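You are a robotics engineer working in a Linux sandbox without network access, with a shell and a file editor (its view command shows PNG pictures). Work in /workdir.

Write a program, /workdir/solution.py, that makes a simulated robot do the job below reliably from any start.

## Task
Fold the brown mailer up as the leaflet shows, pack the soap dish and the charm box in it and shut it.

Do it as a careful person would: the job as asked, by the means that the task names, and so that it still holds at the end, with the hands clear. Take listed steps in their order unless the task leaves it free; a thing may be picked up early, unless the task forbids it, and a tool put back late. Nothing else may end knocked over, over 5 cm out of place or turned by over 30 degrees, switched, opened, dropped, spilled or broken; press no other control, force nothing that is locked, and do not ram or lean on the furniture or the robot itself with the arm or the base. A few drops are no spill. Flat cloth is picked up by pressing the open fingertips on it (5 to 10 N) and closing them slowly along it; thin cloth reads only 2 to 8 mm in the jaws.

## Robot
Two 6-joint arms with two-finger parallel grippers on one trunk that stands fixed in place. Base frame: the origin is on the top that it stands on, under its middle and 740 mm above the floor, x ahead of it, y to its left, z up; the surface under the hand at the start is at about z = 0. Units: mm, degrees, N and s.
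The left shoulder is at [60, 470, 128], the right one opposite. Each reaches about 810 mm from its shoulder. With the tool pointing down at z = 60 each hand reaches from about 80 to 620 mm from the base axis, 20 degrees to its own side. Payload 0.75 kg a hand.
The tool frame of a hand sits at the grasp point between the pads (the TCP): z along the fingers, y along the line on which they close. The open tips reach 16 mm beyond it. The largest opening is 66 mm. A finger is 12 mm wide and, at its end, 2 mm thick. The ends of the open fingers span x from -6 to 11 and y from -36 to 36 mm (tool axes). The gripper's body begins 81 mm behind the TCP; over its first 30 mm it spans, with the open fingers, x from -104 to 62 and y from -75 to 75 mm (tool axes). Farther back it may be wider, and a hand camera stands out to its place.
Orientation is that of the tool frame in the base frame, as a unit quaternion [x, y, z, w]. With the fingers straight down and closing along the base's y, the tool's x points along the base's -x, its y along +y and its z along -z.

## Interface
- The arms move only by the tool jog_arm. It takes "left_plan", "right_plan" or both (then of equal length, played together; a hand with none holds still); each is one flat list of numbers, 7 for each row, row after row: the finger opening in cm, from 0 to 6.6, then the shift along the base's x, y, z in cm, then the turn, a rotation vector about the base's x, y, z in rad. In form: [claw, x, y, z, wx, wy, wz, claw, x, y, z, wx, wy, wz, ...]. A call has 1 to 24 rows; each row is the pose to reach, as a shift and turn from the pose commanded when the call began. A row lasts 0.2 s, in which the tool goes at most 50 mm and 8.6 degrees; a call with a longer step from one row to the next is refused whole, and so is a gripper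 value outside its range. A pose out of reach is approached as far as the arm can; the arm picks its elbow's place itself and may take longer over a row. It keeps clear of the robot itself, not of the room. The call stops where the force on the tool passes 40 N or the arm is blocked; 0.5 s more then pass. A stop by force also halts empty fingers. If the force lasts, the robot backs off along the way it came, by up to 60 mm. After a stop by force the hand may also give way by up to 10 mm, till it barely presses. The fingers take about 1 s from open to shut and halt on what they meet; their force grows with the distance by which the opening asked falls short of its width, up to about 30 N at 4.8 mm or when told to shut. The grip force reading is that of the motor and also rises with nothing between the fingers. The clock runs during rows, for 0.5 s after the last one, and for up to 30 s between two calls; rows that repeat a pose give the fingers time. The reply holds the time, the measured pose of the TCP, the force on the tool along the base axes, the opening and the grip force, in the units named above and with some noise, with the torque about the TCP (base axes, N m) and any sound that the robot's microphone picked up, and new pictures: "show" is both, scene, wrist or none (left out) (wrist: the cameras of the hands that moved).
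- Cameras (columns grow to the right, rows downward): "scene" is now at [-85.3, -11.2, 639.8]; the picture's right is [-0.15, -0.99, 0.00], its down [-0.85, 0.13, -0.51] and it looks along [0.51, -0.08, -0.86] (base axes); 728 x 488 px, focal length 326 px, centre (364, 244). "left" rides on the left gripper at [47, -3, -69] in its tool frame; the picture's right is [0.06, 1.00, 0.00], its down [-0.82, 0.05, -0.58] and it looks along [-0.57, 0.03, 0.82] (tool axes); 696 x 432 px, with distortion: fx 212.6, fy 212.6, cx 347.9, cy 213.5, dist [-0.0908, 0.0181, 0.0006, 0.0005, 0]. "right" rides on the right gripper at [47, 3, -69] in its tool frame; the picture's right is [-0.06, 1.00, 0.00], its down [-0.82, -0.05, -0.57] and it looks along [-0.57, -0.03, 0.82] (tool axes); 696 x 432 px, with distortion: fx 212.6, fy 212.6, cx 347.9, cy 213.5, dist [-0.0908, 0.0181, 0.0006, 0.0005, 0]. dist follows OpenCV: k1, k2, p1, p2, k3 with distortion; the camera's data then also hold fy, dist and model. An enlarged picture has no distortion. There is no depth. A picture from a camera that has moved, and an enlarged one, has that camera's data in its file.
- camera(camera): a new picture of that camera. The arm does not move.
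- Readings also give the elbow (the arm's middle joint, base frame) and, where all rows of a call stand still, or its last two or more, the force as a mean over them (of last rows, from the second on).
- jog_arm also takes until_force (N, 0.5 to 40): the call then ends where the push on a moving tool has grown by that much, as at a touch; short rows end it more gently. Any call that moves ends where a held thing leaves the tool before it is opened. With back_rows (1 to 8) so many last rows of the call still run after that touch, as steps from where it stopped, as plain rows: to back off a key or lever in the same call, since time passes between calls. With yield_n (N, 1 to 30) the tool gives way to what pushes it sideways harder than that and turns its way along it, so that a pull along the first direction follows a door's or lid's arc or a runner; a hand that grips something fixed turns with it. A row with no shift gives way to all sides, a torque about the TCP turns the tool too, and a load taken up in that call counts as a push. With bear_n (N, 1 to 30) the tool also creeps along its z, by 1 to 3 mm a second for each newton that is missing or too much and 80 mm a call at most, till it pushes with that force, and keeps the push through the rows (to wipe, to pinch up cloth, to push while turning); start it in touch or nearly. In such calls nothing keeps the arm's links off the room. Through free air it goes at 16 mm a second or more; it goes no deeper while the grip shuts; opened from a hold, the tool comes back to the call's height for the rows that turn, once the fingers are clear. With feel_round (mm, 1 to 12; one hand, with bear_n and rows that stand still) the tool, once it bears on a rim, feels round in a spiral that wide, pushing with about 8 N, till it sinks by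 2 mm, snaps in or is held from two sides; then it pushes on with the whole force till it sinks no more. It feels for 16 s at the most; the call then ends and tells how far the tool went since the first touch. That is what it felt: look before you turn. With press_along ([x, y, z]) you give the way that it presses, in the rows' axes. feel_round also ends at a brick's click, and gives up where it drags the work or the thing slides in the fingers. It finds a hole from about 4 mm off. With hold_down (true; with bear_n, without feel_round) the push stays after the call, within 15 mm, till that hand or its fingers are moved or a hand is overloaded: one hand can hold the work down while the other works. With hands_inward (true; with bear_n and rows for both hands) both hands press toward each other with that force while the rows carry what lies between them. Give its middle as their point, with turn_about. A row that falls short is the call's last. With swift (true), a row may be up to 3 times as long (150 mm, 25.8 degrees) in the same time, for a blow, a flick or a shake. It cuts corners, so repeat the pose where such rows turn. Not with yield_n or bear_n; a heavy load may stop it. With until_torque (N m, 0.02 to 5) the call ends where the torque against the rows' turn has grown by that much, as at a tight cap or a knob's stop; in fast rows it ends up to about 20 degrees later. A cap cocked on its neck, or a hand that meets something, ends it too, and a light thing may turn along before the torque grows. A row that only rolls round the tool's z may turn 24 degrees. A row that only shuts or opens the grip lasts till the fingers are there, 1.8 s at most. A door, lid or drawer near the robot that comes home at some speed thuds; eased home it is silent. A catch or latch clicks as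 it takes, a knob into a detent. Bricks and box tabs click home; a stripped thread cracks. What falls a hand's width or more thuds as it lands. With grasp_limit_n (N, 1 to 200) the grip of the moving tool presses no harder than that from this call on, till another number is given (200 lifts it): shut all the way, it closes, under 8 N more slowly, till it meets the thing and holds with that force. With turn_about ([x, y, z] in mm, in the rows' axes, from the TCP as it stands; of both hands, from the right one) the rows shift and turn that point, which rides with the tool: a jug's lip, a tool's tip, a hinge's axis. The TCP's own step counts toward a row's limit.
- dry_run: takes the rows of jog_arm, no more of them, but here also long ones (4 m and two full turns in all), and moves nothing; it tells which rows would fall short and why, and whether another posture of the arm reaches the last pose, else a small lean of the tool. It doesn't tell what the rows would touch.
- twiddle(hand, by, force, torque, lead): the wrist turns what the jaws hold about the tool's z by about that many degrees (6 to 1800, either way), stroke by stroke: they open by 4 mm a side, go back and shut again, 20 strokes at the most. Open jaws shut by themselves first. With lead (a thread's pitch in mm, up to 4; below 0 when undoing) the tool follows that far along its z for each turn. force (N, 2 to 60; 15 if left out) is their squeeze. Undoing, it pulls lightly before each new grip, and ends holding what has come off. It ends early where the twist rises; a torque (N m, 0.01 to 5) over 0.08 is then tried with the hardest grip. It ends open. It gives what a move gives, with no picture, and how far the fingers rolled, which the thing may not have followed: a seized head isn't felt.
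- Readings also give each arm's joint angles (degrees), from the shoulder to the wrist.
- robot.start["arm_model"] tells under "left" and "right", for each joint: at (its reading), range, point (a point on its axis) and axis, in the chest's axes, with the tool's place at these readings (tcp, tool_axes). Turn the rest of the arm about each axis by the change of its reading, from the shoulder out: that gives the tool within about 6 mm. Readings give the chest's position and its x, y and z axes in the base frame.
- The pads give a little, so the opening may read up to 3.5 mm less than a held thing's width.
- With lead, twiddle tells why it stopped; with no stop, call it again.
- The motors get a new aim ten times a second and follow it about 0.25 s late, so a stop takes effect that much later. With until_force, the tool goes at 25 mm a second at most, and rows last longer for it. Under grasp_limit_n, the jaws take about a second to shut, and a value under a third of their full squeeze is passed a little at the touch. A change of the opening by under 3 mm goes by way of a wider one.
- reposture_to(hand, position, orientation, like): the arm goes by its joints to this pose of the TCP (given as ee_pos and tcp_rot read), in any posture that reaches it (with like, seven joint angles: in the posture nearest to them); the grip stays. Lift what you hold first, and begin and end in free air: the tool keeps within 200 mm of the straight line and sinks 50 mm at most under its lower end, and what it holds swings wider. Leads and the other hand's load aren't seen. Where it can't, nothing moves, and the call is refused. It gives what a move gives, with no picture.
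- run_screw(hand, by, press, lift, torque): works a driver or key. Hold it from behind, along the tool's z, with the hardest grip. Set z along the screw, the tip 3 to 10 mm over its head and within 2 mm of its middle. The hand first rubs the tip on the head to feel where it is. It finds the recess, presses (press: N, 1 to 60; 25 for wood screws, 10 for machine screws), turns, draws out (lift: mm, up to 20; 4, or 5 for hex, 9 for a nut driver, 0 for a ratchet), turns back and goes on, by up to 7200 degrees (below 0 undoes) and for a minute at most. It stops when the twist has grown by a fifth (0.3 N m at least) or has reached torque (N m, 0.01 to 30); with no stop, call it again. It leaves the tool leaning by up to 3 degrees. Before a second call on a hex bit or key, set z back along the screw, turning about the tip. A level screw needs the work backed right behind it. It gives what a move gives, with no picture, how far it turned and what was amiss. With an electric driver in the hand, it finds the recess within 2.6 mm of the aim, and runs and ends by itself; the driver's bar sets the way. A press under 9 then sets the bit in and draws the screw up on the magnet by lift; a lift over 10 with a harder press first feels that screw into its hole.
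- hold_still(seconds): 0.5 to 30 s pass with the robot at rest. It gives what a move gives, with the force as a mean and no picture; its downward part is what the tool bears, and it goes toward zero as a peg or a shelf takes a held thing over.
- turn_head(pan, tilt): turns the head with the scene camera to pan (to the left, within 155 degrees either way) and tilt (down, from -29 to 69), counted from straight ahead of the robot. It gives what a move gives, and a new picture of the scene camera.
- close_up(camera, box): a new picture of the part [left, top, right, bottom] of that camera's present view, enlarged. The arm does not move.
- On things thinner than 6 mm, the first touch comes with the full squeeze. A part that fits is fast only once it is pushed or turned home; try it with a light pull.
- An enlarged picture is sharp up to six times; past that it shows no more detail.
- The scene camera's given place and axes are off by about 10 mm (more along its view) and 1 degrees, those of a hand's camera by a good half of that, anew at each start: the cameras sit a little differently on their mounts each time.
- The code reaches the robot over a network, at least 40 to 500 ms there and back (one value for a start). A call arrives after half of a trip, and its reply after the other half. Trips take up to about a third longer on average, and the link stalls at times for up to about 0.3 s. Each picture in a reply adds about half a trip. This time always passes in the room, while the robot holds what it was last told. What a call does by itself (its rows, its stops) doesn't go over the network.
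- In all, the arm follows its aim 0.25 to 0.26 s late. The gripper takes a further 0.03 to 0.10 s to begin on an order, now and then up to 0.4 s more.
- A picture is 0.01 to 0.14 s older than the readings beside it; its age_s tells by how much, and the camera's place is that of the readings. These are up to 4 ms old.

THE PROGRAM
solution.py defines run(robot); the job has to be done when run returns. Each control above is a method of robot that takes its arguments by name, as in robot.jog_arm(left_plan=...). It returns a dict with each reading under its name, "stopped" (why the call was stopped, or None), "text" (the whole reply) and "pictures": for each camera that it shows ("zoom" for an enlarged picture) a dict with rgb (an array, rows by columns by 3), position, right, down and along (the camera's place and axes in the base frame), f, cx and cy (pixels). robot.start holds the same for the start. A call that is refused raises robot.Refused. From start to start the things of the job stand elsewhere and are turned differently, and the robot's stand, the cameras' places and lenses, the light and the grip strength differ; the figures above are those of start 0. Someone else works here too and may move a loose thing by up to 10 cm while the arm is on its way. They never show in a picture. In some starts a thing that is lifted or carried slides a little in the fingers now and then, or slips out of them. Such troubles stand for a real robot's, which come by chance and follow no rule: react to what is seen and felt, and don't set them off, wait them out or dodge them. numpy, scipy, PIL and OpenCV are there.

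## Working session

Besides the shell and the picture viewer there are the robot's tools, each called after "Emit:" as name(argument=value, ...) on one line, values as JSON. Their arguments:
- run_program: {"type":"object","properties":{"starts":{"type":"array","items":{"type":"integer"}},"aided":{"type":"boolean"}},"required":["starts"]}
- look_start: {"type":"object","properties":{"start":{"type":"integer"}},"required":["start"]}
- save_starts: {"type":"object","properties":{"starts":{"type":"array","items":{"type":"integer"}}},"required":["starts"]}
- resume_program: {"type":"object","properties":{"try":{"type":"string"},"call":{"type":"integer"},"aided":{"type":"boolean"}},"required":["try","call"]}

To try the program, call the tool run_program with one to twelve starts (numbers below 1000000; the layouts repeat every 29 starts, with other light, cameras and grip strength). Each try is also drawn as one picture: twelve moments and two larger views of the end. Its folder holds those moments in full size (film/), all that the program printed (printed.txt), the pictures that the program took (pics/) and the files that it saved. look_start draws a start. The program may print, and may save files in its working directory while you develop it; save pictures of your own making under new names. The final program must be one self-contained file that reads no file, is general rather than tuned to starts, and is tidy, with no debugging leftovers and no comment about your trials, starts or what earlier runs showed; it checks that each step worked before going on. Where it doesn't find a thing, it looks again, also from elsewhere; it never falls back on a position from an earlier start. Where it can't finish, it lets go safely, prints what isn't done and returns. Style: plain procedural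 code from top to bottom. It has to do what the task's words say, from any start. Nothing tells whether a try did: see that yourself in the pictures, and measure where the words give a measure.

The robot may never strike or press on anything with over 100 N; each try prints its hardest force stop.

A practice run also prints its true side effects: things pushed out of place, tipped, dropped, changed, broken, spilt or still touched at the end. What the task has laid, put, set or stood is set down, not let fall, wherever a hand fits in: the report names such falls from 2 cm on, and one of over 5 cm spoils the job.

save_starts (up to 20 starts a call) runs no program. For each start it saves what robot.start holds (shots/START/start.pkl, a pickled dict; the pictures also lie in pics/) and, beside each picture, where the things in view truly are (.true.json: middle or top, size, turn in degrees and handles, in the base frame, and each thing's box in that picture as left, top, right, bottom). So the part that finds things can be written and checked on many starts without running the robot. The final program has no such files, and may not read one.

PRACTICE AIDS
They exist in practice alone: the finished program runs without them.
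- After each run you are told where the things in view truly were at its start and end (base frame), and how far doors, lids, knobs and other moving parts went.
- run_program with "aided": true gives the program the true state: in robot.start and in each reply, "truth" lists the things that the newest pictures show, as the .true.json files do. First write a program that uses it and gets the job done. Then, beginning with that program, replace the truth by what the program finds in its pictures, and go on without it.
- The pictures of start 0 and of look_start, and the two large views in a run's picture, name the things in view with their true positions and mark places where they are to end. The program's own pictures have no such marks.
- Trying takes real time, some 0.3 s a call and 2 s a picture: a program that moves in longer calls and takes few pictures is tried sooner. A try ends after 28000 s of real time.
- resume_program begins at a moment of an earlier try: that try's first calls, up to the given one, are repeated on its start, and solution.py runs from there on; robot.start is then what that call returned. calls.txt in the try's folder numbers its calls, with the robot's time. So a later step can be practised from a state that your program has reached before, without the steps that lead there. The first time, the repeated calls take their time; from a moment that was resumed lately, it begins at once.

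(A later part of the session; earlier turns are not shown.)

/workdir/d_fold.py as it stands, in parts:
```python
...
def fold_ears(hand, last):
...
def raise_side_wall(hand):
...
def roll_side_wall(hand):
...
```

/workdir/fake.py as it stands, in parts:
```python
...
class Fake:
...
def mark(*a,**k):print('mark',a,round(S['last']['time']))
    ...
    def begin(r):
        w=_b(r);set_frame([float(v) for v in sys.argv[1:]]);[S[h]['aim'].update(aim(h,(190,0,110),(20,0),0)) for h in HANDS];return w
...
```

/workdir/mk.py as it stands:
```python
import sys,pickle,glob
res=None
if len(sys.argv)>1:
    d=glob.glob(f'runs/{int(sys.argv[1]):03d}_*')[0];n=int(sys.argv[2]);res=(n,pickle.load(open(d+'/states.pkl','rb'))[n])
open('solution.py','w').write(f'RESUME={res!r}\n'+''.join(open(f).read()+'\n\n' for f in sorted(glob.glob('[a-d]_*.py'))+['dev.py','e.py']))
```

```bash
cd /workdir && cat b_vision.py c_find.py c_track.py && cat tl.py && head -c 300 solution.py
```

```text
# ---------------------------------------------------------------- pictures

CARD = 3.
EAR = [(85., 60.), (133., 60.), (137.6, 64.5), (137.6, 98.3), (112.5, 111.8), (87., 113.6)]
SIDE = [(85., 58.2), (148.3, 58.2), (149.3, 53.8), (211.5, 50.4), (211.5, 40.5), (214.6, 38.5), (214.6, 20.8),
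        (211.5, 18.8)]
LID = [(85., 116.), (78., 116.), (78., 118.7), (86., 119.8), (93.5, 123.5), (102., 130.3), (110., 139.), (119., 151.5),
       (127., 164.8), (127., 201.), (78., 218.), (78., 224.5), (72.5, 227.), (72.5, 257.5), (70., 267.5),
       (62.5, 275.), (52.5, 277.5), (0., 277.5)]
HALF = ([(0., -105.), (6., -106.5), (9.5, -110.), (11., -116.), (85., -116.)] + [(x, -y) for x, y in EAR[::-1] + SIDE]
        + SIDE[::-1] + EAR + LID)
SLOT = np.array([(79.5, 17.9), (84.3, 17.9), (84.3, 41.5), (79.5, 41.5)])


def outline_lines():
    """Points along the flat blank's edges, and the outward normal at each."""
    shapes = [np.array(HALF + [(-x, y) for x, y in HALF[-2:0:-1]])]
    shapes += [(SLOT * [a, b])[::-a * b] for a in (1, -1) for b in (1, -1)]
    points, normals = [], []
    for shape in shapes:
        for a, b in zip(shape, np.roll(shape, -1, 0)):
            count = int(np.linalg.norm(b - a) * 2) + 1
            points += list(np.linspace(a, b, 2 * count + 1)[1::2])
            normals += [np.array([b[1] - a[1], a[0] - b[0]]) / np.linalg.norm(b - a)] * count
    return cKDTree(points), np.array(normals)


OUTLINE, NORMALS = outline_lines()
NEAREST = OUTLINE.query(np.mgrid[-400:400, -400:400].transpose(1, 2, 0))[1]


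def off_outline(points):
    """Signed distance of points in the mailer's frame from the flat blank's outline; negative inside."""
    cell = np.clip(np.rint(points).astype(int) + 400, 0, 799)
    k = NEAREST[cell[..., 0], cell[..., 1]]
    gap = points - OUTLINE.data[k]
    across, whole = np.sum(gap * NORMALS[k], -1), np.linalg.norm(gap, axis=-1)
    return np.where(whole > abs(across) + 1.5, np.sign(across) * whole, across)


def view_of(picture):
    """Place and axes (right, down, along) that a picture's camera is said to have."""
    axes = np.array([picture['right'], picture['down'], picture['along']], float).T
    return np.array(picture['position'], float), Rotation.from_matrix(axes).as_matrix()


def lens(picture):
    K = np.array([[picture['f'], 0, picture['cx']], [0, picture.get('fy', picture['f']), picture['cy']], [0, 0, 1.]])
    return K, np.array(picture.get('dist', np.zeros(5)), float)


def rays(picture, pixels):
    """Directions, in the camera's axes, in which pixels look."""
    flat = cv2.undistortPoints(np.array(pixels, float).reshape(-1, 1, 2), *lens(picture)).reshape(-1, 2)
    return np.c_[flat, np.ones(len(flat))]


def project(picture, view, points):
    local = (np.reshape(points, (-1, 3)) - view[0]) @ view[1]
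    local[:, 2] = np.maximum(local[:, 2], 1.)
    return cv2.projectPoints(local, np.zeros(3), np.zeros(3), *lens(picture))[0].reshape(-1, 2)


def on_level(view, directions, z):
    """Where rays meet the level plane at height z."""
    d = directions @ view[1].T
    return view[0] + d * ((z - view[0][2]) / np.minimum(d[:, 2], -.02))[:, None]


def grey_gains(rgb):
    """Gains that turn the table, the coolest of the large light areas, into a middle grey."""
    light = cv2.blur(rgb, (5, 5)).reshape(-1, 3).astype(float)
    light = light[light.min(1) > .65 * np.percentile(light.min(1), 90)]
    order = np.argsort(light[:, 0] / light[:, 2])
    return np.float32(165 / np.median(light[order[len(order) // 10:len(order) * 2 // 5]], 0))


def card_mask(rgb):
    """Pixels of the colour of brown card."""
    r, g, b = np.moveaxis(cv2.GaussianBlur(rgb.astype(np.float32), (0, 0), .8), 2, 0)
    return (r - b > .19 * r) & (r > 70) & (g - b > .35 * (r - b)) & (g - b < .85 * (r - b))


def card_edges(rgb):
    """Points on the edges of brown card, to a part of a pixel, but none along the robot's dark parts."""
    warm = cv2.GaussianBlur(rgb[..., 0].astype(np.float32) - rgb[..., 2], (0, 0), .9)
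    gx, gy = cv2.Scharr(warm, cv2.CV_32F, 1, 0) / 32, cv2.Scharr(warm, cv2.CV_32F, 0, 1) / 32
    size = np.hypot(gx, gy)
    dark = cv2.morphologyEx(np.uint8(rgb.max(2) < 80), cv2.MORPH_OPEN, np.ones((7, 7)))
    v, u = np.nonzero((size > 5) & (cv2.dilate(dark, np.ones((9, 9))) == 0))
    at, inward = np.c_[u, v], np.c_[gx[v, u], gy[v, u]] / size[v, u, None]

    def sample(image, k):
        return map_coordinates(image, (at + k * inward).T[::-1], order=1)
    before, peak, after = sample(size, -1), size[v, u], sample(size, 1)
    card = np.float32(card_mask(rgb))
    keep = (peak >= before) & (peak > after) & (sample(card, 2.5) > .9) & (sample(card, -2.5) < .6)
    shift = (after - before) / np.maximum(4 * peak - 2 * before - 2 * after, 1e-6)
    return (at + shift[:, None] * inward)[keep]


def to_mailer(points, pose):
    """Base-frame points in the frame of a mailer that lies at pose (x, y, yaw)."""
    return (points - [pose[0], pose[1], 0.]) @ turn(z=pose[2])


def nudged(view, change):
    """A camera's view shifted (mm) and turned (degrees) along its own axes."""
    return view[0] + view[1] @ change[:3], view[1] @ turn(*change[3:6])


def outline_misses(directions, view, pose):
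    """How far the edge points are seen from the blank's outline, as angles in thousandths."""
    points = on_level(view, directions, CARD)
    reach = np.linalg.norm(points - view[0], axis=1)
    return 1000 * off_outline(to_mailer(points, pose)[:, :2]) / reach * np.sqrt(np.minimum(view[0][2] / reach * 1.5, 1))


def robust_fit(misses, start, spread, scales):
    """Least squares that ignores misses far over the scale, with a prior of this spread about zero."""
    x = np.array(start, float)
    for scale in scales:
        for _ in range(4):
            r = misses(x)
            J = np.array([misses(x + 1e-7 * s * e) - r for s, e in zip(spread, np.eye(len(x)))]).T / 1e-7
            w = 1 / (1 + (r / scale) ** 2) ** 2 / scale ** 2 / 4
            H = (J.T * w) @ J + np.eye(len(x))
            x -= spread * np.linalg.solve(H, (J.T * w) @ r + x / spread)
    return x
# ---------------------------------------------------------------- finding the blank, and the arms' errors

def picture_of(camera):
    """A new picture, with the camera's colour cast taken out."""
    picture = S['robot'].camera(camera=camera)['pictures'][camera]
    gains = S.setdefault(camera + ' gains', grey_gains(picture['rgb']))
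    return {**picture, 'rgb': picture['rgb'] * gains}


def from_above(picture, view, image, z, middle, cells, cell):
    """An image of the picture's size, laid on the level z: rows run along y and columns along x."""
    x, y = np.meshgrid(*[m + (np.arange(cells) - cells // 2) * cell for m in middle])
    points = np.c_[x.ravel(), y.ravel(), np.full(x.size, z)]
    pixels = np.float32(project(picture, view, points))
    local = (points - view[0]) @ view[1]
    pixels[np.hypot(local[:, 0], local[:, 1]) > 2 * local[:, 2]] = -9
    return cv2.remap(image, pixels.reshape(cells, cells, 2), None, cv2.INTER_LINEAR)


def rough_pose(picture, view, middle, reach, yaws):
    """The pose, within reach of middle, at which the blank best covers the brown of a picture."""
    half, cell = 75, 4.
    cells = 2 * (half + int(reach / cell)) + 1
    brown = np.float32(card_mask(picture['rgb']))
    seen = from_above(picture, view, brown - (picture['rgb'].min(2) > 90) * (1 - brown), CARD, middle, cells, cell)
    grid = np.dstack(np.meshgrid(*[(np.arange(2 * half + 1) - half) * cell] * 2))
    best = (-np.inf,)
    for yaw in yaws:
        off = off_outline(grid @ turn(z=yaw)[:2, :2])
        match = cv2.matchTemplate(seen, np.float32((off < 0) * 2. - (off < 30)), cv2.TM_CCORR)
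        row, column = np.unravel_index(match.argmax(), match.shape)
        best = max(best, (match.max(), *(middle + (np.array([column, row]) - len(match) // 2) * cell), yaw))
    return np.array(best[1:])


def edge_rays(picture, view, pose, within):
    """Rays to those edges of card that lie near the blank's outline."""
    directions = rays(picture, card_edges(picture['rgb']))
    near = abs(off_outline(to_mailer(on_level(view, directions, CARD), pose)[:, :2])) < within
    return directions[near][::max(1, near.sum() // 300)]


def blank_in(picture):
    """The flat blank's pose and the scene camera's error, or None."""
    view = view_of(picture)
    rough = rough_pose(picture, view, np.array([170., 0.]), 260, range(-180, 180, 3))
    directions = edge_rays(picture, view, rough, 20)
    if len(directions) < 150:
        return None

    def misses(x):
        return outline_misses(directions, nudged(view, x), rough + x[6:])
    x = robust_fit(misses, np.zeros(9), np.array([8, 8, 14, 1, 1, 1, 30, 30, 10.]), (20, 10, 5, 3, 2))
    return (rough + x[6:], x[:6]) if np.mean(abs(misses(x)) < 4) > .6 else None


def seat_of(hand):
    """Where the hand's camera is said to sit, in the tool's frame."""
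    start = S['robot'].start
    p, R = np.array(start[hand + '_ee_pos']), Rotation.from_quat(start[hand + '_tcp_rot']).as_matrix()
    place, axes = view_of(start['pictures'][hand])
    return R.T @ (place - p), R.T @ axes


def joints_in(hand, picture):
    """Joint angles at which a hand's picture was taken."""
    (place, axes), seat = view_of(picture), S[hand]['seat']
    return inverse(hand, place - axes @ seat[1].T @ seat[0], axes @ seat[1].T)


def hand_view(hand, q, errors):
    (p, R), seat = true_pose(hand, q, errors), nudged(S[hand]['seat'], errors[9:])
    return p + R @ seat[0], R @ seat[1]


def look(camera):
    """A new picture, and where its camera truly is."""
    picture = picture_of(camera)
    if camera == 'scene':
        return picture, nudged(view_of(picture), S['scene error'])
    return picture, hand_view(camera, joints_in(camera, picture), S[camera]['errors'])


def tip_marks(pictures):
    """For both open fingers, the column of the tip's innermost corner and the row of its topmost one."""
    bright = cv2.resize(np.max([p['rgb'].max(2) for p in pictures], 0)[140:230], None, fx=4, fy=4)
    dark = cv2.morphologyEx(np.uint8(bright < .58 * np.median(bright[:, 1240:1540])), cv2.MORPH_OPEN, np.ones((3, 3)))
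    marks = []
    for first, inner in ((920, np.max), (1400, np.min)):
        rows, columns = np.nonzero(dark[:, first:first + 460])
        marks += [(inner(columns) + first - 1.5) / 4, (rows.min() - 1.5) / 4 + 140] if len(rows) else [np.nan] * 2
    return np.array(marks)


def arm_errors(hand, pictures, pose):
    """Fit an arm's errors to its camera's pictures of the flat blank and of its own fingertips."""
    spread = np.array([2., 2, 2, 2, 2, 3, 20, 20, 2, 4, 4, 4, .7, .7, .7])
    corners = np.array([TIP + [x, y, 0.] for y in (-34., 34.) for x in (-4.9, 4.9)])
    marks, views, errors = tip_marks(pictures), [], np.zeros(15)

    def misses(x):
        tips = project(pictures[0], nudged(S[hand]['seat'], x[9:]), corners)[range(4), [0, 1, 0, 1]] - marks
        tips = np.nan_to_num([(tips[0] + tips[2]) / 2, tips[1], tips[3]])
        return np.concatenate([np.repeat(tips, 50)]
                              + [outline_misses(d, hand_view(hand, q, x), pose) for q, d in views])
    for picture in pictures:
        q = joints_in(hand, picture)
        views.append((q, edge_rays(picture, hand_view(hand, q, errors), pose, 15 if views else 60)))
        errors = robust_fit(misses, errors, spread, (20, 8) if views[1:] else (120, 60, 30, 15, 8))
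    errors = robust_fit(misses, errors, spread, (5, 3))
    return errors, np.mean(abs(misses(errors)) < 6)


def set_frame(pose):
    S['centre'], S['yaw'] = np.array([pose[0], pose[1], 0.]), pose[2]


def pose_now():
    return np.array([*S['centre'][:2], S['yaw']])


def find_blank():
    """Find the flat blank with the scene camera, turning the head if need be."""
    for pan, tilt in ((0, 66), (-20, 66), (20, 66), (0, 52)):
        S['robot'].turn_head(pan=pan, tilt=tilt)
        picture = picture_of('scene')
        found = blank_in(picture)
        if found:
            return picture, found[0]
    raise Trouble('the flat mailer was not found')


def survey():
    """Find the blank, and learn from pictures of it how far the arms and cameras are off."""
    set_frame((210., 0., 90.))
    move({hand: [aim(hand, (220, 0, 200), (0, 0), 0, 66, 0)] for hand in HANDS}, step=40)
    for _ in range(3):
        scene, pose = find_blank()
        set_frame((210., np.clip(pose[1], -70, 70), 90.))
        pictures = {hand: [] for hand in HANDS}
        for at, lean, mount in (((200, 0, 190), (0, 0), 0), ((150, 60, 90), (25, 0), -70), ((130, 80, 65), (20, 25), 0),
                                ((150, 0, 110), (10, 0), 0), ((130, -70, 80), (10, -10), 70),
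                                ((115, 0, 60), (40, 0), 0)):
            move({hand: [aim(hand, at, lean, mount)] for hand in HANDS}, step=40, wait=2)
            for hand in HANDS:
                pictures[hand].append(picture_of(hand))
        fits = {hand: arm_errors(hand, pictures[hand], pose) for hand in HANDS}
        print(pose, fits)
        if min(share for _, share in fits.values()) > .75:
            break
        move({hand: [aim(hand, (220, 0, 200), (0, 0), 0)] for hand in HANDS}, step=40)
    else:
        raise Trouble('the hand cameras could not be matched to the mailer')
    shift = np.r_[np.mean([errors[6:8] for errors, _ in fits.values()], 0), 0.]
    for hand in HANDS:
        S[hand]['errors'] = fits[hand][0] - np.r_[np.zeros(6), shift, np.zeros(6)]
        adopt(hand)
    view, error = view_of(scene), blank_in(scene)[1]
    S['scene error'] = error - np.r_[shift @ view[1], 0., 0., 0.]
    set_frame(pose - shift)


def prepare(robot):
    S.update(robot=robot, last=robot.start)
    for hand in HANDS:
        S[hand] = dict(errors=np.zeros(15), seat=seat_of(hand), sag=SAG)
        resync(hand)
        S[hand]['sent'] = reading(hand)[0] + [0., 0., 7.4], DOWN


def table_edge():
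    """How far ahead the table reaches."""
    picture, view = look('scene')
    level = from_above(picture, view, picture['rgb'].max(2), 0., (350., 0.), 151, 3.)
    dark = np.nonzero(np.percentile(level, 70, axis=0) < 110)[0]
    return 350. + 3 * (dark[0] - 75) if len(dark) else np.inf


def track_flat(keep=lambda x, y: np.ones(len(x), bool), within=12.):
    """Bring the mailer's pose up to date from the edges of those of its parts that still lie flat."""
    picture, view = look('scene')
    pose = pose_now()
    if within > 20:
        pose = rough_pose(picture, view, pose[:2], within, pose[2] + np.arange(-30, 31, 2))
    directions = rays(picture, card_edges(picture['rgb']))
    x, y, _ = points = to_mailer(on_level(view, directions, CARD), pose).T
    directions = directions[keep(x, y) & (abs(off_outline(points[:2].T)) < 12)]
    change = robust_fit(lambda c: outline_misses(directions, view, pose + c), np.zeros(3), np.array([15, 15, 6.]),
                        (12, 6, 3, 1.5))
    good = np.sum(abs(outline_misses(directions, view, pose + change)) < 2)
    print('   track', pose + change, pose + change - pose_now(), good, len(directions))
    if good > 40:
        set_frame(pose + change)
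    return good > 40
# ---------------------------------------------------------------- following the mailer as it is folded

def mirrored(half):
    return list(half) + [(-x, y) for x, y in half[::-1]]


def panel_table():
    """For each panel of the blank: the panel it hangs on, a point of its hinge, the way out from it, its outline."""
    panels = {'front': ('floor', (0, -56.5), (0, -1), mirrored(HALF[:5] + [(85., -56.5)])),
              'back': ('floor', (0, 56.5), (0, 1), mirrored([(85., 56.5), (85., 116.)])),
              'lid': ('back', (0, 115.6), (0, 1), mirrored([(78., 115.), (78., 224.6)])),
              'tuck': ('lid', (0, 224.6), (0, 1), mirrored([(72.5, 224.)] + LID[13:]))}
    for s in (1, -1):
        inner = [(154., 53.6)] + SIDE[3:]
        for name, parent, hinge, outline in (
                ('wing', 'lid', 76.4, LID[2:11]), ('back ear', 'back', 85., EAR + [(85., 113.6)]),
                ('front ear', 'front', 85., [(x, -y) for x, y in EAR + [(85., 113.6)]]),
                ('outer', 'floor', 88.3, [(87., 58.2), (148., 58.2), (148., -58.2), (87., -58.2)]),
                ('top', ('outer', s), 147.3, [(147., 53.8), (155., 53.8), (155., -53.8), (147., -53.8)]),
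                ('inner', ('top', s), 154.2, inner + [(x, -y) for x, y in inner[::-1]])):
            panels[name, s] = parent, (s * hinge, 0), (s, 0), np.array(outline) * [s, 1]
    return panels


PANELS = panel_table()
FLOOR = np.array(mirrored([(88.3, -56.5), (88.3, 56.5)]))


def faces(angles):
    """Both faces of every panel, as polygons in the mailer's frame, with the creases at these angles."""
    frames, outlines = {'floor': (np.eye(3), 1.6 * UP)}, {'floor': FLOOR}
    for name, (parent, hinge, out, outline) in PANELS.items():
        (R, p), bend, hinge = frames[parent], turn(*angles[name] * np.cross([*out, 0.], UP)), np.array([*hinge, 0.])
        frames[name], outlines[name] = (R @ bend, p + R @ (hinge - bend @ hinge)), np.array(outline)
    return [outlines[name] @ R.T[:2] + p + z * R[:, 2] for name, (R, p) in frames.items() for z in (-1.4, 1.4)]


def sighting(camera):
    """A new picture without its distortion: where it shows card, and where it shows anything but the robot."""
    picture, view = look(camera)
    K, dist = lens(picture)
    rgb = cv2.undistort(picture['rgb'], K, dist)
    card = card_mask(rgb)
    dark = cv2.morphologyEx(np.uint8((rgb.max(2) < 90) & ~card), cv2.MORPH_OPEN, np.ones((3, 3)))
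    return dict(view=view, K=K, card=np.float32(card), valid=np.float32(cv2.dilate(dark, np.ones((5, 5))) == 0))


def shadow(sight, pose, polygons, shrink):
    """The mailer's silhouette in a picture, made smaller by this factor."""
    height, width = (int(size // shrink) for size in sight['card'].shape)
    place, axes = sight['view']
    local = (np.vstack(polygons) @ turn(z=pose[2]).T + [pose[0], pose[1], 0.] - place) @ axes
    local[:, 2] = np.maximum(local[:, 2], 10.)
    pixels = np.int32(np.rint(16 * (((local / local[:, 2:] @ sight['K'].T)[:, :2] + .5) * 2 / shrink - .5)))
    image, first = np.zeros((2 * height, 2 * width), np.uint8), 0
    for polygon in polygons:
        cv2.fillPoly(image, [pixels[first:first + len(polygon)]], 255, shift=4)
        first += len(polygon)
    return np.float32(cv2.resize(image, (width, height), interpolation=cv2.INTER_AREA)) / 255


def shrunk(sight, key, shrink):
    if (key, shrink) not in sight:
        height, width = (size // shrink for size in sight[key].shape)
        sight[key, shrink] = cv2.resize(sight[key][:height * shrink, :width * shrink], (width, height),
                                        interpolation=cv2.INTER_AREA)
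    return sight[key, shrink]


def differences(sights, pose, polygons, shrink):
    return [(shadow(sight, pose, polygons, shrink) - shrunk(sight, 'card', shrink)) * shrunk(sight, 'valid', shrink)
            for sight in sights]


def mismatch(sights, pose, polygons, shrink):
    """The number of pixels in which the silhouette and the pictures disagree."""
    return sum(abs(d).sum() for d in differences(sights, pose, polygons, shrink)) * shrink ** 2


def fit_mailer(sights, pose, angles, loose):
    """The pose and the crease angles that fit the pictures. loose: how far those creases may be off, in degrees."""
    names, polygons = [name for name in PANELS if angles[name] or name in loose], faces(angles)
    steps = [np.array([x, y, yaw]) for x in range(-120, 121, 20) for y in range(-120, 121, 20)
             for yaw in range(-30, 31, 10)]
    pose = pose + min(steps, key=lambda step: mismatch(sights[:1], pose + step, polygons, 4) + 3 * abs(step).sum())
    spread = np.array([20., 20., 10.] + [loose.get(name, 3.) for name in names])
    prior = np.r_[pose, [angles[name] for name in names]]

    def misses(x, shrink):
        bent = faces({**angles, **dict(zip(names, x[3:]))})
        return np.concatenate([cv2.GaussianBlur(d, (0, 0), 1.5).ravel() for d in differences(sights, x, bent, shrink)])
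    x = prior.copy()
    for shrink in (8, 8, 4, 4, 4, 2, 2, 2, 1, 1):
        r, nudges = misses(x, shrink), shrink * np.r_[1., 1., .5, np.full(len(names), 1.5)]
        J = np.array([(misses(x + d, shrink) - misses(x - d, shrink)) / 2 / d.sum() for d in np.diag(nudges)])
        w = .5 / shrink / (1 + (r / .4) ** 2) ** 2
        x -= np.linalg.solve((J * w) @ J.T + np.diag(spread ** -2), (J * w) @ r + (x - prior) / spread ** 2)
    return x[:3], {**angles, **dict(zip(names, x[3:]))}


def stand_clear():
    """Take both hands off to the sides, where their cameras see the mailer."""
    move({hand: [aim(hand, (225, -45, 125), (24, -14), -90, 0, 0, (0, 0, 0))] for hand in HANDS}, step=40, wait=1)


def locate(loose=()):
    """Look at the mailer and bring its pose up to date. Gives the angles that its creases are seen at."""
    S['sights'] = [sighting(camera) for camera in ('scene',) + HANDS]
    pose, angles = fit_mailer(S['sights'], pose_now(), S['angles'], dict(loose))
    report(pose, angles, loose)
    set_frame(pose)
    return angles
# offline tracker check: python3 tl.py RUN [call...]
import sys,glob,pickle,time
exec(''.join(open(f).read()+'\n\n' for f in sorted(glob.glob('[a-c]_*.py'))))
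np.set_printoptions(precision=1,suppress=True,linewidth=200)
d=glob.glob(f'runs/{int(sys.argv[1]):03d}_*')[0];rows=[]
for f in sorted(glob.glob(d+'/loc*.pkl'),key=lambda f:int(f.split('loc')[1][:-4])):
    if sys.argv[2:] and f.split('loc')[1][:-4] not in sys.argv[2:]: continue
    L=pickle.load(open(f,'rb'))
    for s in L['sights']:
        for k in('card','valid'): s[k]=np.float32(s[k])
    t=time.time();pose,ang=fit_mailer(L['sights'],L['pose'],L['angles'],L['loose'])
    print(f.split('/')[-1],pose,' '.join(f"{''.join(map(str,k))}={v:.0f}" for k,v in ang.items() if v),'|',L['truth'],'%.1fs'%(time.time()-t))
    row=[]
    for s in L['sights']:
        m=shadow(s,pose,faces(ang),1);im=np.dstack([m,s['card'],s['card']])*(.4+.6*s['valid'][...,None])+.15*s['valid'][...,None]
        row.append(np.uint8(np.clip(im,0,1)*255)[:432,:696])
    row[0]=cv2.resize(row[0][70:286,174:522],(696,432),interpolation=cv2.INTER_NEAREST)
    rows.append(np.hstack(row))
im=np.vstack(rows[-4:]);cv2.imwrite('v/a.png',cv2.resize(im,None,fx=.7,fy=.7,interpolation=cv2.INTER_AREA)[...,::-1])
RESUME=(67, b'\x80\x04\x95\r\x1e\x00\x00\x00\x00\x00\x00}\x94(\x8c\x04last\x94}\x94(\x8c\x07stopped\x94N\x8c\x04text\x94XZ\x03\x00\x00time: 111.8\nleft_ee_pos: [301.9, 190.9, 146.8]\nleft_tcp_rot: [0.712, 0.675, -0.121, 0.148]\nleft_wrist_force: [2.4, -1.3, -0.4]\nleft_wrist_torque: [-0.02, -0.03, 0
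```

Emit:
resume_program(try="066_start16", call=67, aided=true)

```text
start 16: the program ran to its end; ended at 289 s after 94 calls; force stops 0; side effects: none; picture: runs/068_start16/film.png
truly, at the start (base frame, mm): brown mailer middle [215.0, -18.0, 2.0], turned 88.0 degrees; soap dish middle [146.0, 312.0, 9.0], turned -58.0 degrees; brown mailer inside top [211.0, -18.0, 3.0], turned 88.0 degrees; charm box middle [223.0, -353.0, 9.0], turned 34.0 degrees; brown mailer right front ear middle [303.0, 89.0, 2.0], turned to -0.0 degrees (shut 90.0, open 0.0); brown mailer right outer wall middle [219.0, 100.0, 2.0], turned to -0.0 degrees (shut 90.0, open 0.0); brown mailer right wall top middle [219.0, 132.0, 2.0], turned to 0.0 degrees (shut 90.0, open 0.0); brown mailer right inner wall middle [220.0, 165.0, 2.0], turned to 0.0 degrees (shut 90.0, open 0.0); brown mailer front wall middle [301.0, -21.0, 2.0], turned to 0.0 degrees (shut 90.0, open 0.0); brown mailer left front ear middle [296.0, -131.0, 2.0], turned to -0.0 degrees (shut 90.0, open 0.0); brown mailer right back ear middle [134.0, 94.0, 2.0], turned to 0.0 degrees (shut 90.0, open 0.0); brown mailer left wall top middle [211.0, -169.0, 2.0], turned to 0.0 degrees (shut 90.0, open 0.0); brown mailer left outer wall middle [212.0, -136.0, 2.0], turned to -0.0 degrees (shut 90.0, open 0.0); brown mailer left inner wall middle [210.0, -201.0, 2.0], turned to 0.0 degrees (shut 90.0, open 0.0); brown mailer back wall middle [129.0, -16.0, 2.0], turned to -0.0 degrees (shut 90.0, open 0.0); brown mailer left back ear middle [127.0, -126.0, 2.0], turned to 0.0 degrees (shut 90.0, open 0.0)
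truly, at the end (base frame, mm): brown mailer middle [240.0, 3.0, 2.0], turned 92.0 degrees; soap dish middle [146.0, 312.0, 9.0], turned -58.0 degrees; brown mailer inside top [236.0, 3.0, 3.0], turned 92.0 degrees; charm box middle [223.0, -353.0, 9.0], turned 34.0 degrees; brown mailer right inner wall middle [233.0, 186.0, 2.0], turned to -0.0 degrees (shut 90.0, open 0.0); brown mailer left inner wall middle [247.0, -180.0, 2.0], turned to -0.0 degrees (shut 90.0, open 0.0); brown mailer right front ear middle [302.0, 115.0, 29.0], turned to -12.7 degrees (shut 90.0, open 0.0); brown mailer right wall top middle [234.0, 154.0, 2.0], turned to 0.4 degrees (shut 90.0, open 0.0); brown mailer left wall top middle [246.0, -148.0, 2.0], turned to 0.4 degrees (shut 90.0, open 0.0); brown mailer left lid wing middle [165.0, -99.0, 114.0], turned to 0.2 degrees (shut 90.0, open 0.0); brown mailer right lid wing middle [161.0, 98.0, 115.0], turned to 12.4 degrees (shut 90.0, open 0.0); brown mailer right outer wall middle [236.0, 121.0, 2.0], turned to -0.0 degrees (shut 90.0, open 0.0); brown mailer left front ear middle [280.0, -84.0, 33.0], turned to 83.1 degrees (shut 90.0, open 0.0); brown mailer left outer wall middle [245.0, -115.0, 2.0], turned to 0.0 degrees (shut 90.0, open 0.0); brown mailer left back ear middle [206.0, -85.0, 34.0], turned to 85.6 degrees (shut 90.0, open 0.0); brown mailer right back ear middle [167.0, 109.0, 28.0], turned to -16.5 degrees (shut 90.0, open 0.0)
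truly, parts that move: brown mailer right front ear turns from 90 (shut) to 0 (open) degrees: -0 at the start, -12.8 to -0 on the way, -12.7 at the end; brown mailer right outer wall turns from 90 (shut) to 0 (open) degrees: -0 at the start, -0 to 0.5 on the way, -0 at the end; brown mailer right wall top turns from 90 (shut) to 0 (open) degrees: 0 at the start, 0 to 0.4 on the way, 0.4 at the end; brown mailer right inner wall turns from 90 (shut) to 0 (open) degrees: 0 at the start, 0 to 0 on the way, -0 at the end; brown mailer front wall turns from 90 (shut) to 0 (open) degrees: 0 at the start, 0 to 88.2 on the way, 82.2 at the end; brown mailer left front ear turns from 90 (shut) to 0 (open) degrees: -0 at the start, -12.8 to 141.5 on the way, 83.1 at the end; brown mailer right back ear turns from 90 (shut) to 0 (open) degrees: 0 at the start, -27.9 to 0.5 on the way, -16.5 at the end; brown mailer left wall top turns from 90 (shut) to 0 (open) degrees: 0 at the start, 0 to 0.5 on the way, 0.4 at the end
 back over t 173.0
  pressed l[101.4 -45.3  65.6] F[2 1 3]w2 r[62.6 22.  27.7] F[ 1  7 20]w0 Z=64 bw=145 lbe=-16 lfe=-13 l=4 rbe=-16 rfe=-13 [(327, 0, 2, 90.0, 0)]
  dwelt l[101.4 -46.7  62.9] F[0 1 0]w2 r[63.1 19.6 24.5] F[-4  4 17]w0 Z=60 bw=150 fw=88 lbe=-34 lfe=-13 l=-2 rfe=-13 [(327, 0, 2, 90.0, 0)]
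  back l[102.1  33.  117. ] F[-1 -2  2]w2 Z=113 lbe=-17 rbe=-17 rfe=-13 [(325, 2, 2, 91.0, 0)]
  free l[156.4  40.8 153.9] F[-1 -1  0]w30 Z=115 lbe=-17 rbe=-17 rlwg=12 [(325, 2, 2, 91.0, 0)]
   locate [323.7   3.7  91.1] [-0.2 -2.1  1.5] front=88 back=89 wing1=13 back ear1=-14 front ear1=-13 back ear-1=-15 front ear-1=-12 | true lbe=-17 lfe=-13 rbe=-17 rfe=-13 rlwg=12 [(325, 2, 2, 91.0, 0)]
MARK 110 back wall t 206.1
  down l[129.3  -7.2   2. ] F[ 4  1 10]w0 r[129.3  -5.7   2.3] F[ 2  0 12]w0 lbe=-17 lfe=-13 rbe=-17 rfe=-13 rlwg=12 [(325, 2, 2, 91.0, 0)]
  slid l[130.   -4.5   2.4] F[-2 -3  2]w0 r[130.6  -3.8   2.4] F[-1 -2  3]w0 lbe=-17 lfe=-13 rbe=-17 rfe=-13 rlwg=12 [(245, -1, 2, 89.0, 0)]
   locate [243.3   0.4  89.1] [ 8.3  0.4 -0.9] front=88 back=83 wing1=12 back ear1=-15 front ear1=-12 back ear-1=-16 front ear-1=-12 | true lbe=-17 lfe=-13 rbe=-17 rfe=-13 rlwg=12 [(245, -1, 2, 89.0, 0)]
  down l[129.9  -6.2   2.4] F[ 3 -2  8]w0 r[131.4  -6.6   2.2] F[ 6  0 15]w0 lbe=-17 lfe=-13 rbe=-17 rfe=-13 rlwg=12 [(245, -1, 2, 89.0, 0)]
  slid l[130.7  -4.9   2.2] F[ 0 -3  2]w0 r[130.8  -7.3   2.2] F[ 0 -2  4]w0 lbe=-17 lfe=-13 rbe=-17 rfe=-13 rlwg=12 [(237, -1, 2, 90.0, 0)]
   locate [235.4   0.8  90.3] [0.4 0.8 0.3] front=88 back=83 wing1=11 back ear1=-16 front ear1=-12 back ear-1=-17 front ear-1=-12 | true lbe=-17 lfe=-13 rbe=-17 rfe=-13 rlwg=12 [(237, -1, 2, 90.0, 0)]
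MARK 126 slid t 227.6
  dwelt l[116.2   2.1   1.9] F[ 0 -2 21]w0 r[47.7 23.8 22.3] F[3 0 0]w0 bw=78 fw=87 lbe=145 lfe=-13 rbe=-17 rfe=-13 [(240, 4, 2, 92.0, 0)]
  ear l[116.2   2.2   1.9] F[ 1 -2 21]w0 r[127.1  -2.4  51.5] F[-2 -1  0]w0 lbe=86 lfe=-13 rbe=-17 rfe=-13 rlwg=12 [(240, 4, 2, 92.0, 0)]
  dwelt l[116.2   2.3   1.9] F[ 0 -2 20]w0 r[ 48.5 -31.5  18.4] F[2 1 0]w0 bw=78 fw=82 lbe=86 lfe=142 rbe=-16 rfe=-13 rlwg=12 [(240, 4, 2, 92.0, 0)]
  ear l[116.2   2.3   1.9] F[ 1 -3 21]w0 r[128.3  -4.7  47.2] F[-1 -2 -1]w0 lbe=86 lfe=83 rbe=-16 rfe=-13 rlwg=12 [(240, 4, 2, 92.0, 0)]
   locate [238.5   4.4  92.4] [3.1 3.6 2.1] front=83 back=78 wing1=13 back ear1=-16 front ear1=-12 back ear-1=90 front ear-1=88 | true lbe=86 lfe=83 rbe=-16 rfe=-13 rlwg=12 [(240, 3, 2, 92.0, 0)]
MARK 161 ears 1 t 287.5
```

View /workdir/runs/068_start16/film.png

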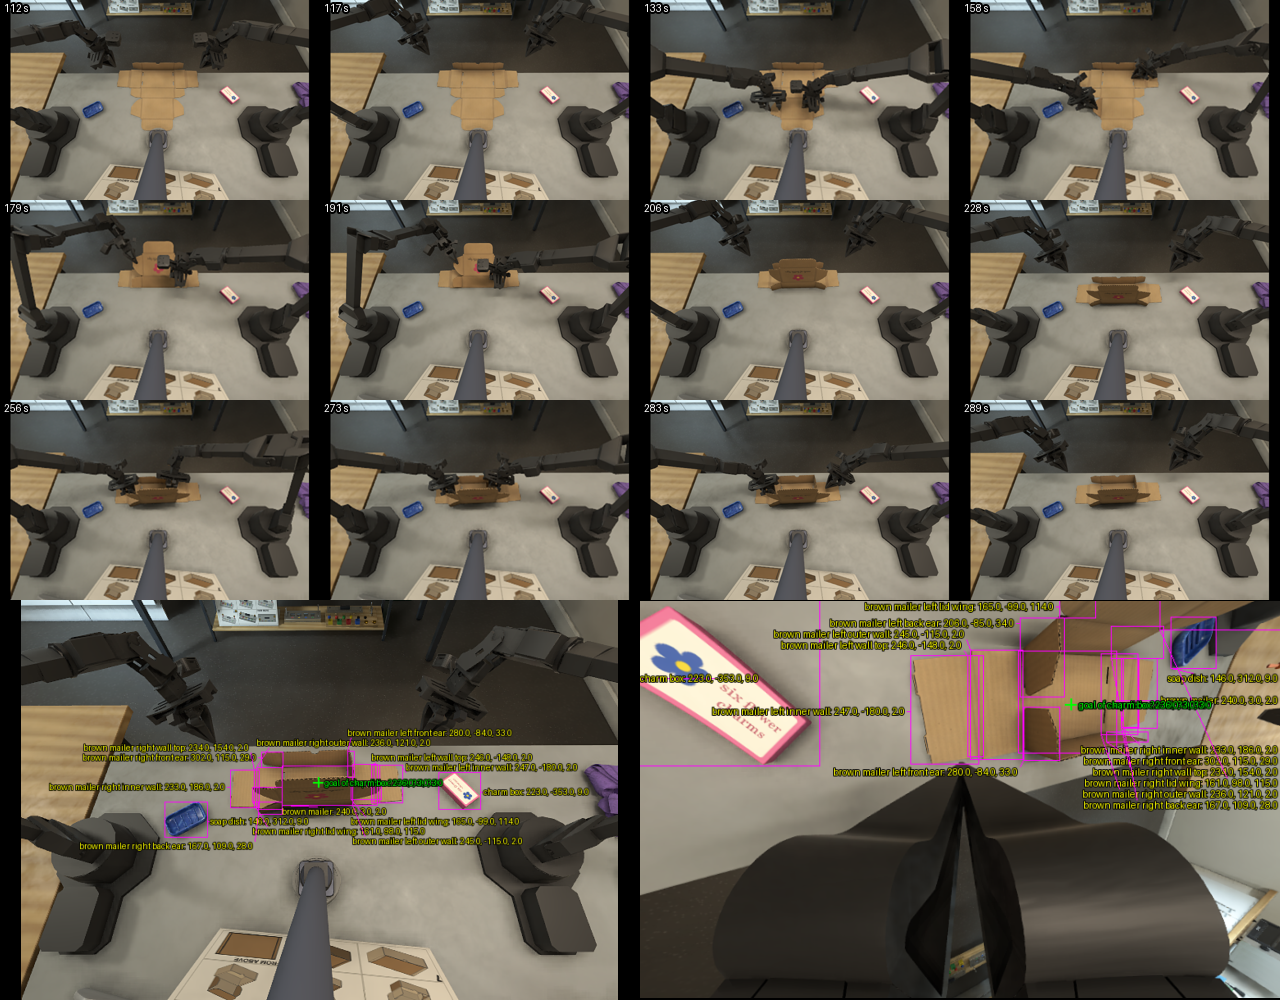

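```bash
cd /workdir && head -20 runs/068_start16/printed.txt && python3 tl.py 68
```

```text
   locate [323.8   5.8  89.5] [-0.   0.4  0. ] front=88 front ear1=-12 front ear-1=-13 | true fw=88 lfe=-13 rfe=-13 [(325, 4, 2, 90.0, 0)]
  edge l[127.  180.6   0.1] F[16  2 11]w42 r[ 25.6 169.5   4.1] F[-1 -2 22]w0  [(325, 4, 2, 89.0, 0)]
  arc l[120.2 180.5  26.1] F[14  3  4]w42 r[ 25.9 169.5   4. ] F[ 1 -1 24]w0 rlwg=32 [(325, 4, 2, 89.0, 0)]
  pried l[141.  179.9   9.4] F[1 0 1]w30 r[ 26.  169.5   4.1] F[-2 -2 21]w0 rlwg=11 [(325, 4, 2, 89.0, 0)]
  grip l[ 92.6 181.4  19.2] F[-4 -1  1]w2 r[ 26.  169.6   4.1] F[ 0 -1 22]w0 rlwg=52 [(325, 4, 2, 89.0, 0)]
MARK 88 gripped t 158.3
  (15, 50, 8, 0) l[ 93.3 174.9  50.7] F[-4  0 -5]w3 r[70.9 -4.1  4.2] F[ 1  4 22]w0 Z=24 bw=7 fw=88 lbe=4 lfe=-13 low=5 rlwg=46 tf=-7 [(327, 5, 9, 89.0, 5)]
  (35, 45, 25, 0) l[ 92.5 152.9  85.5] F[ 0  4 -3]w2 r[70.9 -4.2  3.9] F[ 0  2 21]w0 Z=60 bw=24 fw=88 lbe=2 lfe=-13 low=4 l=8 rlwg=43 [(326, 5, 8, 89.0, 4)]
  (60, 36, 42, 0) l[ 95.9 107.7 113.2] F[7 6 2]w2 r[71.2 -4.9  3.4] F[ 0  1 19]w0 Z=98 bw=51 fw=88 lfe=-13 low=2 l=9 rlwg=38 [(327, 5, 4, 89.0, 2)]
  (80, 25, 50, 2) l[100.8  63.6 121.1] F[6 4 3]w2 r[71.7 -5.3  3.1] F[ 1  1 19]w0 Z=114 bw=78 fw=88 lfe=-13 l=5 rlwg=26 [(327, 4, 2, 90.0, 0)]
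  (97, 15, 55, 8) l[103.7  31.4 117.5] F[5 2 7]w2 r[71.7 -5.4  3. ] F[-1  2 18]w0 Z=114 bw=95 fw=88 lfe=-13 l=5 rlwg=16 [(327, 4, 2, 90.0, 0)]
  115 l[101.9  -1.7 106.1] F[3 1 6]w2 r[161.9  -4.2  68.2] F[-2 -1 -1]w0 Z=104 lfe=-13 l=4 rfe=-13 rlwg=8 [(327, 1, 2, 90.0, 0)]
  135 l[101.4 -32.1  83. ] F[2 1 4]w2 r[162.1  -4.1  68.2] F[-1 -1  0]w0 Z=80 lfe=-13 l=3 rfe=-13 [(327, 0, 2, 90.0, 0)]
MARK 96 back over t 173.0
  pressed l[101.4 -45.3  65.6] F[2 1 3]w2 r[62.6 22.  27.7] F[ 1  7 20]w0 Z=64 bw=145 lbe=-16 lfe=-13 l=4 rbe=-16 rfe=-13 [(327, 0, 2, 90.0, 0)]
  dwelt l[101.4 -46.7  62.9] F[0 1 0]w2 r[63.1 19.6 24.5] F[-4  4 17]w0 Z=60 bw=150 fw=88 lbe=-34 lfe=-13 l=-2 rfe=-13 [(327, 0, 2, 90.0, 0)]
  back l[102.1  33.  117. ] F[-1 -2  2]w2 Z=113 lbe=-17 rbe=-17 rfe=-13 [(325, 2, 2, 91.0, 0)]
  free l[156.4  40.8 153.9] F[-1 -1  0]w30 Z=115 lbe=-17 rbe=-17 rlwg=12 [(325, 2, 2, 91.0, 0)]
   locate [323.7   3.7  91.1] [-0.2 -2.1  1.5] front=88 back=89 wing1=13 back ear1=-14 front ear1=-13 back ear-1=-15 front ear-1=-12 | true lbe=-17 lfe=-13 rbe=-17 rfe=-13 rlwg=12 [(325, 2, 2, 91.0, 0)]
MARK 110 back wall t 206.1
loc71.pkl [323.8   5.8  89.5] front=88 front ear1=-12 front ear-1=-13 | fw=88 lfe=-13 rfe=-13 [(325, 4, 2, 90.0, 0)] 0.6s
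loc110.pkl [323.7   3.7  91.1] front=88 back=89 wing1=13 back ear1=-14 front ear1=-13 back ear-1=-15 front ear-1=-12 | lbe=-17 lfe=-13 rbe=-17 rfe=-13 rlwg=12 [(325, 2, 2, 91.0, 0)] 0.9s
loc118.pkl [243.3   0.4  89.1] front=88 back=83 wing1=12 back ear1=-15 front ear1=-12 back ear-1=-16 front ear-1=-12 | lbe=-17 lfe=-13 rbe=-17 rfe=-13 rlwg=12 [(245, -1, 2, 89.0, 0)] 0.8s
loc126.pkl [235.4   0.8  90.3] front=88 back=83 wing1=11 back ear1=-16 front ear1=-12 back ear-1=-17 front ear-1=-12 | lbe=-17 lfe=-13 rbe=-17 rfe=-13 rlwg=12 [(237, -1, 2, 90.0, 0)] 0.9s
loc161.pkl [238.5   4.4  92.4] front=83 back=78 wing1=13 back ear1=-16 front ear1=-12 back ear-1=90 front ear-1=88 | lbe=86 lfe=83 rbe=-16 rfe=-13 rlwg=12 [(240, 3, 2, 92.0, 0)] 0.8s
```

```bash
cd /workdir && cat > e.py <<'E'
def run(robot):
    robot=begin(robot)
    fold_ears('left',1);mark('ears 2')
    raise_side_wall('left');mark('side up')
    roll_side_wall('left');mark('rolled')
E
python3 mk.py 68 161 && python3 fake.py
```

```text
   WARN left ['jump'] [ -60.   -9.  160. -128.   29.   61.] at [165.  95.  35.]
mark ('ears 2',) 340
mark ('side up',) 370
mark ('straddled',) 386
   | 
   | 
   | 
   | 
mark ('rolled',) 395
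time 394.50000000000074
```

Emit:
resume_program(try="068_start16", call=161, aided=true)

```text
start 16: the program ran to its end; ended at 506 s after 125 calls; force stops 0; side effects: mailer right side is still touched; mailer right inner is still touched; picture: runs/069_start16/film.png
truly, at the start (base frame, mm): brown mailer middle [215.0, -18.0, 2.0], turned 88.0 degrees; soap dish middle [146.0, 312.0, 9.0], turned -58.0 degrees; brown mailer inside top [211.0, -18.0, 3.0], turned 88.0 degrees; charm box middle [223.0, -353.0, 9.0], turned 34.0 degrees; brown mailer right front ear middle [303.0, 89.0, 2.0], turned to -0.0 degrees (shut 90.0, open 0.0); brown mailer right outer wall middle [219.0, 100.0, 2.0], turned to -0.0 degrees (shut 90.0, open 0.0); brown mailer right wall top middle [219.0, 132.0, 2.0], turned to 0.0 degrees (shut 90.0, open 0.0); brown mailer right inner wall middle [220.0, 165.0, 2.0], turned to 0.0 degrees (shut 90.0, open 0.0); brown mailer front wall middle [301.0, -21.0, 2.0], turned to 0.0 degrees (shut 90.0, open 0.0); brown mailer left front ear middle [296.0, -131.0, 2.0], turned to -0.0 degrees (shut 90.0, open 0.0); brown mailer right back ear middle [134.0, 94.0, 2.0], turned to 0.0 degrees (shut 90.0, open 0.0); brown mailer left wall top middle [211.0, -169.0, 2.0], turned to 0.0 degrees (shut 90.0, open 0.0); brown mailer left outer wall middle [212.0, -136.0, 2.0], turned to -0.0 degrees (shut 90.0, open 0.0); brown mailer left inner wall middle [210.0, -201.0, 2.0], turned to 0.0 degrees (shut 90.0, open 0.0); brown mailer back wall middle [129.0, -16.0, 2.0], turned to -0.0 degrees (shut 90.0, open 0.0); brown mailer left back ear middle [127.0, -126.0, 2.0], turned to 0.0 degrees (shut 90.0, open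 0.0)
truly, at the end (base frame, mm): brown mailer middle [247.0, -10.0, 2.0], turned 87.0 degrees; soap dish middle [146.0, 312.0, 9.0], turned -58.0 degrees; brown mailer inside top [243.0, -9.0, 3.0], turned 87.0 degrees; charm box middle [223.0, -353.0, 9.0], turned 34.0 degrees; brown mailer right inner wall middle [250.0, 58.0, 43.0], turned to 109.1 degrees (shut 90.0, open 0.0); brown mailer right wall top middle [252.0, 77.0, 64.0], turned to 33.5 degrees (shut 90.0, open 0.0); brown mailer right outer wall middle [252.0, 79.0, 31.0], turned to 89.2 degrees (shut 90.0, open 0.0); brown mailer right front ear middle [290.0, 73.0, 34.0], turned to 89.3 degrees (shut 90.0, open 0.0); brown mailer right back ear middle [212.0, 78.0, 35.0], turned to 89.3 degrees (shut 90.0, open 0.0); brown mailer front wall middle [310.0, -13.0, 30.0], turned to 77.3 degrees (shut 90.0, open 0.0); brown mailer right lid wing middle [179.0, 88.0, 116.0], turned to 39.3 degrees (shut 90.0, open 0.0); brown mailer back wall middle [183.0, -6.0, 30.0], turned to 74.8 degrees (shut 90.0, open 0.0); brown mailer left inner wall middle [237.0, -192.0, 2.0], turned to -0.0 degrees (shut 90.0, open 0.0); brown mailer left lid wing middle [155.0, -103.0, 112.0], turned to 0.2 degrees (shut 90.0, open 0.0); brown mailer lid middle [161.0, -5.0, 112.0], turned to 0.3 degrees (shut 90.0, open 0.0); brown mailer left wall top middle [239.0, -160.0, 2.0], turned to 0.3 degrees (shut 90.0, open 0.0)
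truly, parts that move: brown mailer right front ear turns from 90 (shut) to 0 (open) degrees: -0 at the start, -20.6 to 129.1 on the way, 89.3 at the end; brown mailer right outer wall turns from 90 (shut) to 0 (open) degrees: -0 at the start, -0 to 94 on the way, 89.2 at the end; brown mailer right wall top turns from 90 (shut) to 0 (open) degrees: 0 at the start, -1.5 to 52.2 on the way, 33.5 at the end; brown mailer right inner wall turns from 90 (shut) to 0 (open) degrees: 0 at the start, -0.5 to 112.5 on the way, 109.1 at the end; brown mailer front wall turns from 90 (shut) to 0 (open) degrees: 0 at the start, 0 to 88.2 on the way, 77.3 at the end; brown mailer left front ear turns from 90 (shut) to 0 (open) degrees: -0 at the start, -12.8 to 141.5 on the way, 82.8 at the end; brown mailer right back ear turns from 90 (shut) to 0 (open) degrees: 0 at the start, -37.3 to 166.6 on the way, 89.3 at the end; brown mailer left wall top turns from 90 (shut) to 0 (open) degrees: 0 at the start, 0 to 0.5 on the way, 0.3 at the end
 F[ 1 -1 18]w0 Z=115 bw=89 fw=80 lbe=85 lfe=83 rbe=99 rfe=75 riw=16 [(249, -7, 2, 86.0, 0)]
  grip l[167.7  -3.4  28.4] F[-8 -1  0]w2 r[ 32.6 -14.6   1.9] F[-2 -1 15]w0 bw=89 fw=80 lbe=85 lfe=83 rbe=98 rfe=75 riw=32 rlwg=12 row=9 rwt=8 [(249, -6, 2, 86.0, 0)]
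  up l[95.2 -3.2 91.6] F[ 6  3 -5]w2 r[ 31.4 -13.7   2.6] F[ 1 -1 17]w0 bw=69 fw=78 lbe=85 lfe=83 rbe=98 rfe=88 riw=8 rlwg=72 row=83 [(248, -5, 2, 87.0, 1)]
  free l[147.6  -7.7 134. ] F[ 1  0 -2]w40 r[ 31.8 -13.8   2. ] F[-1 -1 17]w0 bw=71 fw=78 lbe=85 lfe=83 rbe=98 rfe=75 riw=16 rlwg=39 row=45 [(248, -5, 2, 86.0, 0)]
MARK 259 side up t 473.8
  (58, 11) l[130.   -5.   93.1] F[2 1 1]w60 r[ 31.8 -13.8   2. ] F[-2 -1 16]w0 bw=71 fw=77 lbe=85 lfe=83 rbe=98 rfe=79 riw=24 rlwg=39 row=57 rwt=4 [(248, -5, 2, 86.0, 0)]
  (82, 12) l[ 88.7  -5.8 100.8] F[2 2 0]w60 r[ 31.8 -13.8   2. ] F[-1 -1 16]w0 bw=71 fw=77 lbe=85 lfe=83 rbe=98 rfe=87 riw=22 rlwg=39 row=82 rwt=4 [(248, -5, 2, 86.0, 0)]
  (88, 22) l[66.2 -6.7 93.7] F[4 2 1]w60 r[ 31.8 -13.8   2. ] F[-1 -1 16]w0 bw=71 fw=77 lbe=85 lfe=83 rbe=98 rfe=94 riw=29 rlwg=39 row=91 rwt=9 [(248, -5, 2, 86.0, 0)]
  (89, 34) l[52.9 -6.8 82.1] F[2 2 3]w60 r[ 31.8 -13.8   2. ] F[-2 -1 16]w0 bw=71 fw=77 lbe=85 lfe=83 rbe=102 rfe=108 riw=41 rlwg=39 row=94 rwt=19 [(248, -5, 2, 86.0, 0)]
  (89, 45) l[47.3 -6.6 69.8] F[3 2 3]w54 r[ 31.9 -13.8   2. ] F[-1 -2 16]w0 bw=71 fw=77 lbe=85 lfe=83 rbe=102 rfe=107 riw=47 rlwg=39 row=94 rwt=35 [(248, -5, 2, 86.0, 0)]
  (89, 55) l[46.8 -7.  56.4] F[2 1 4]w49 r[ 31.9 -13.8   2. ] F[-2 -1 16]w0 bw=72 fw=77 lbe=85 lfe=83 rbe=102 rfe=101 riw=52 rlwg=39 row=93 rwt=52 [(248, -5, 2, 86.0, 0)]
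  (89, 65) l[48.8 -5.6 46.6] F[2 0 4]w41 r[ 31.9 -13.8   2. ] F[-2  0 16]w0 bw=71 fw=77 lbe=85 lfe=83 rbe=97 rfe=95 riw=78 rlwg=39 row=91 rwt=44 [(248, -5, 2, 86.0, 0)]
MARK 276 straddled t 493.7
  (89, 75) l[56.3 -5.  40.2] F[ 4  3 10]w31 Z=110 bw=72 fw=77 rbe=89 rfe=89 riw=105 rlwg=39 row=89 rwt=33 [(247, -7, 2, 86.0, 0)]
  12 l[73.1 -5.1 36.5] F[ 2  2 14]w26 Z=110 bw=72 fw=77 rbe=89 rfe=90 riw=112 rlwg=39 row=90 rwt=32 [(247, -7, 2, 86.0, 0)]
   | 
  8 l[73.3 -5.1 36.6] F[ 1  2 14]w26 Z=111 bw=73 fw=77 rbe=89 rfe=90 riw=112 rlwg=39 row=90 rwt=33 [(247, -7, 2, 86.0, 0)]
   | 
  down l[73.3 -5.1 36.1] F[ 0  1 31]w26 Z=111 bw=74 fw=77 rbe=89 rfe=90 riw=112 rlwg=39 row=89 rwt=33 [(247, -7, 2, 86.0, 0)]
   | 
  open l[70.  -3.7 35.4] F[1 1 2]w34 Z=112 bw=75 fw=77 rbe=89 rfe=89 riw=109 rlwg=39 row=89 rwt=34 [(247, -10, 2, 87.0, 0)]
   | 
MARK 286 rolled t 505.2
```

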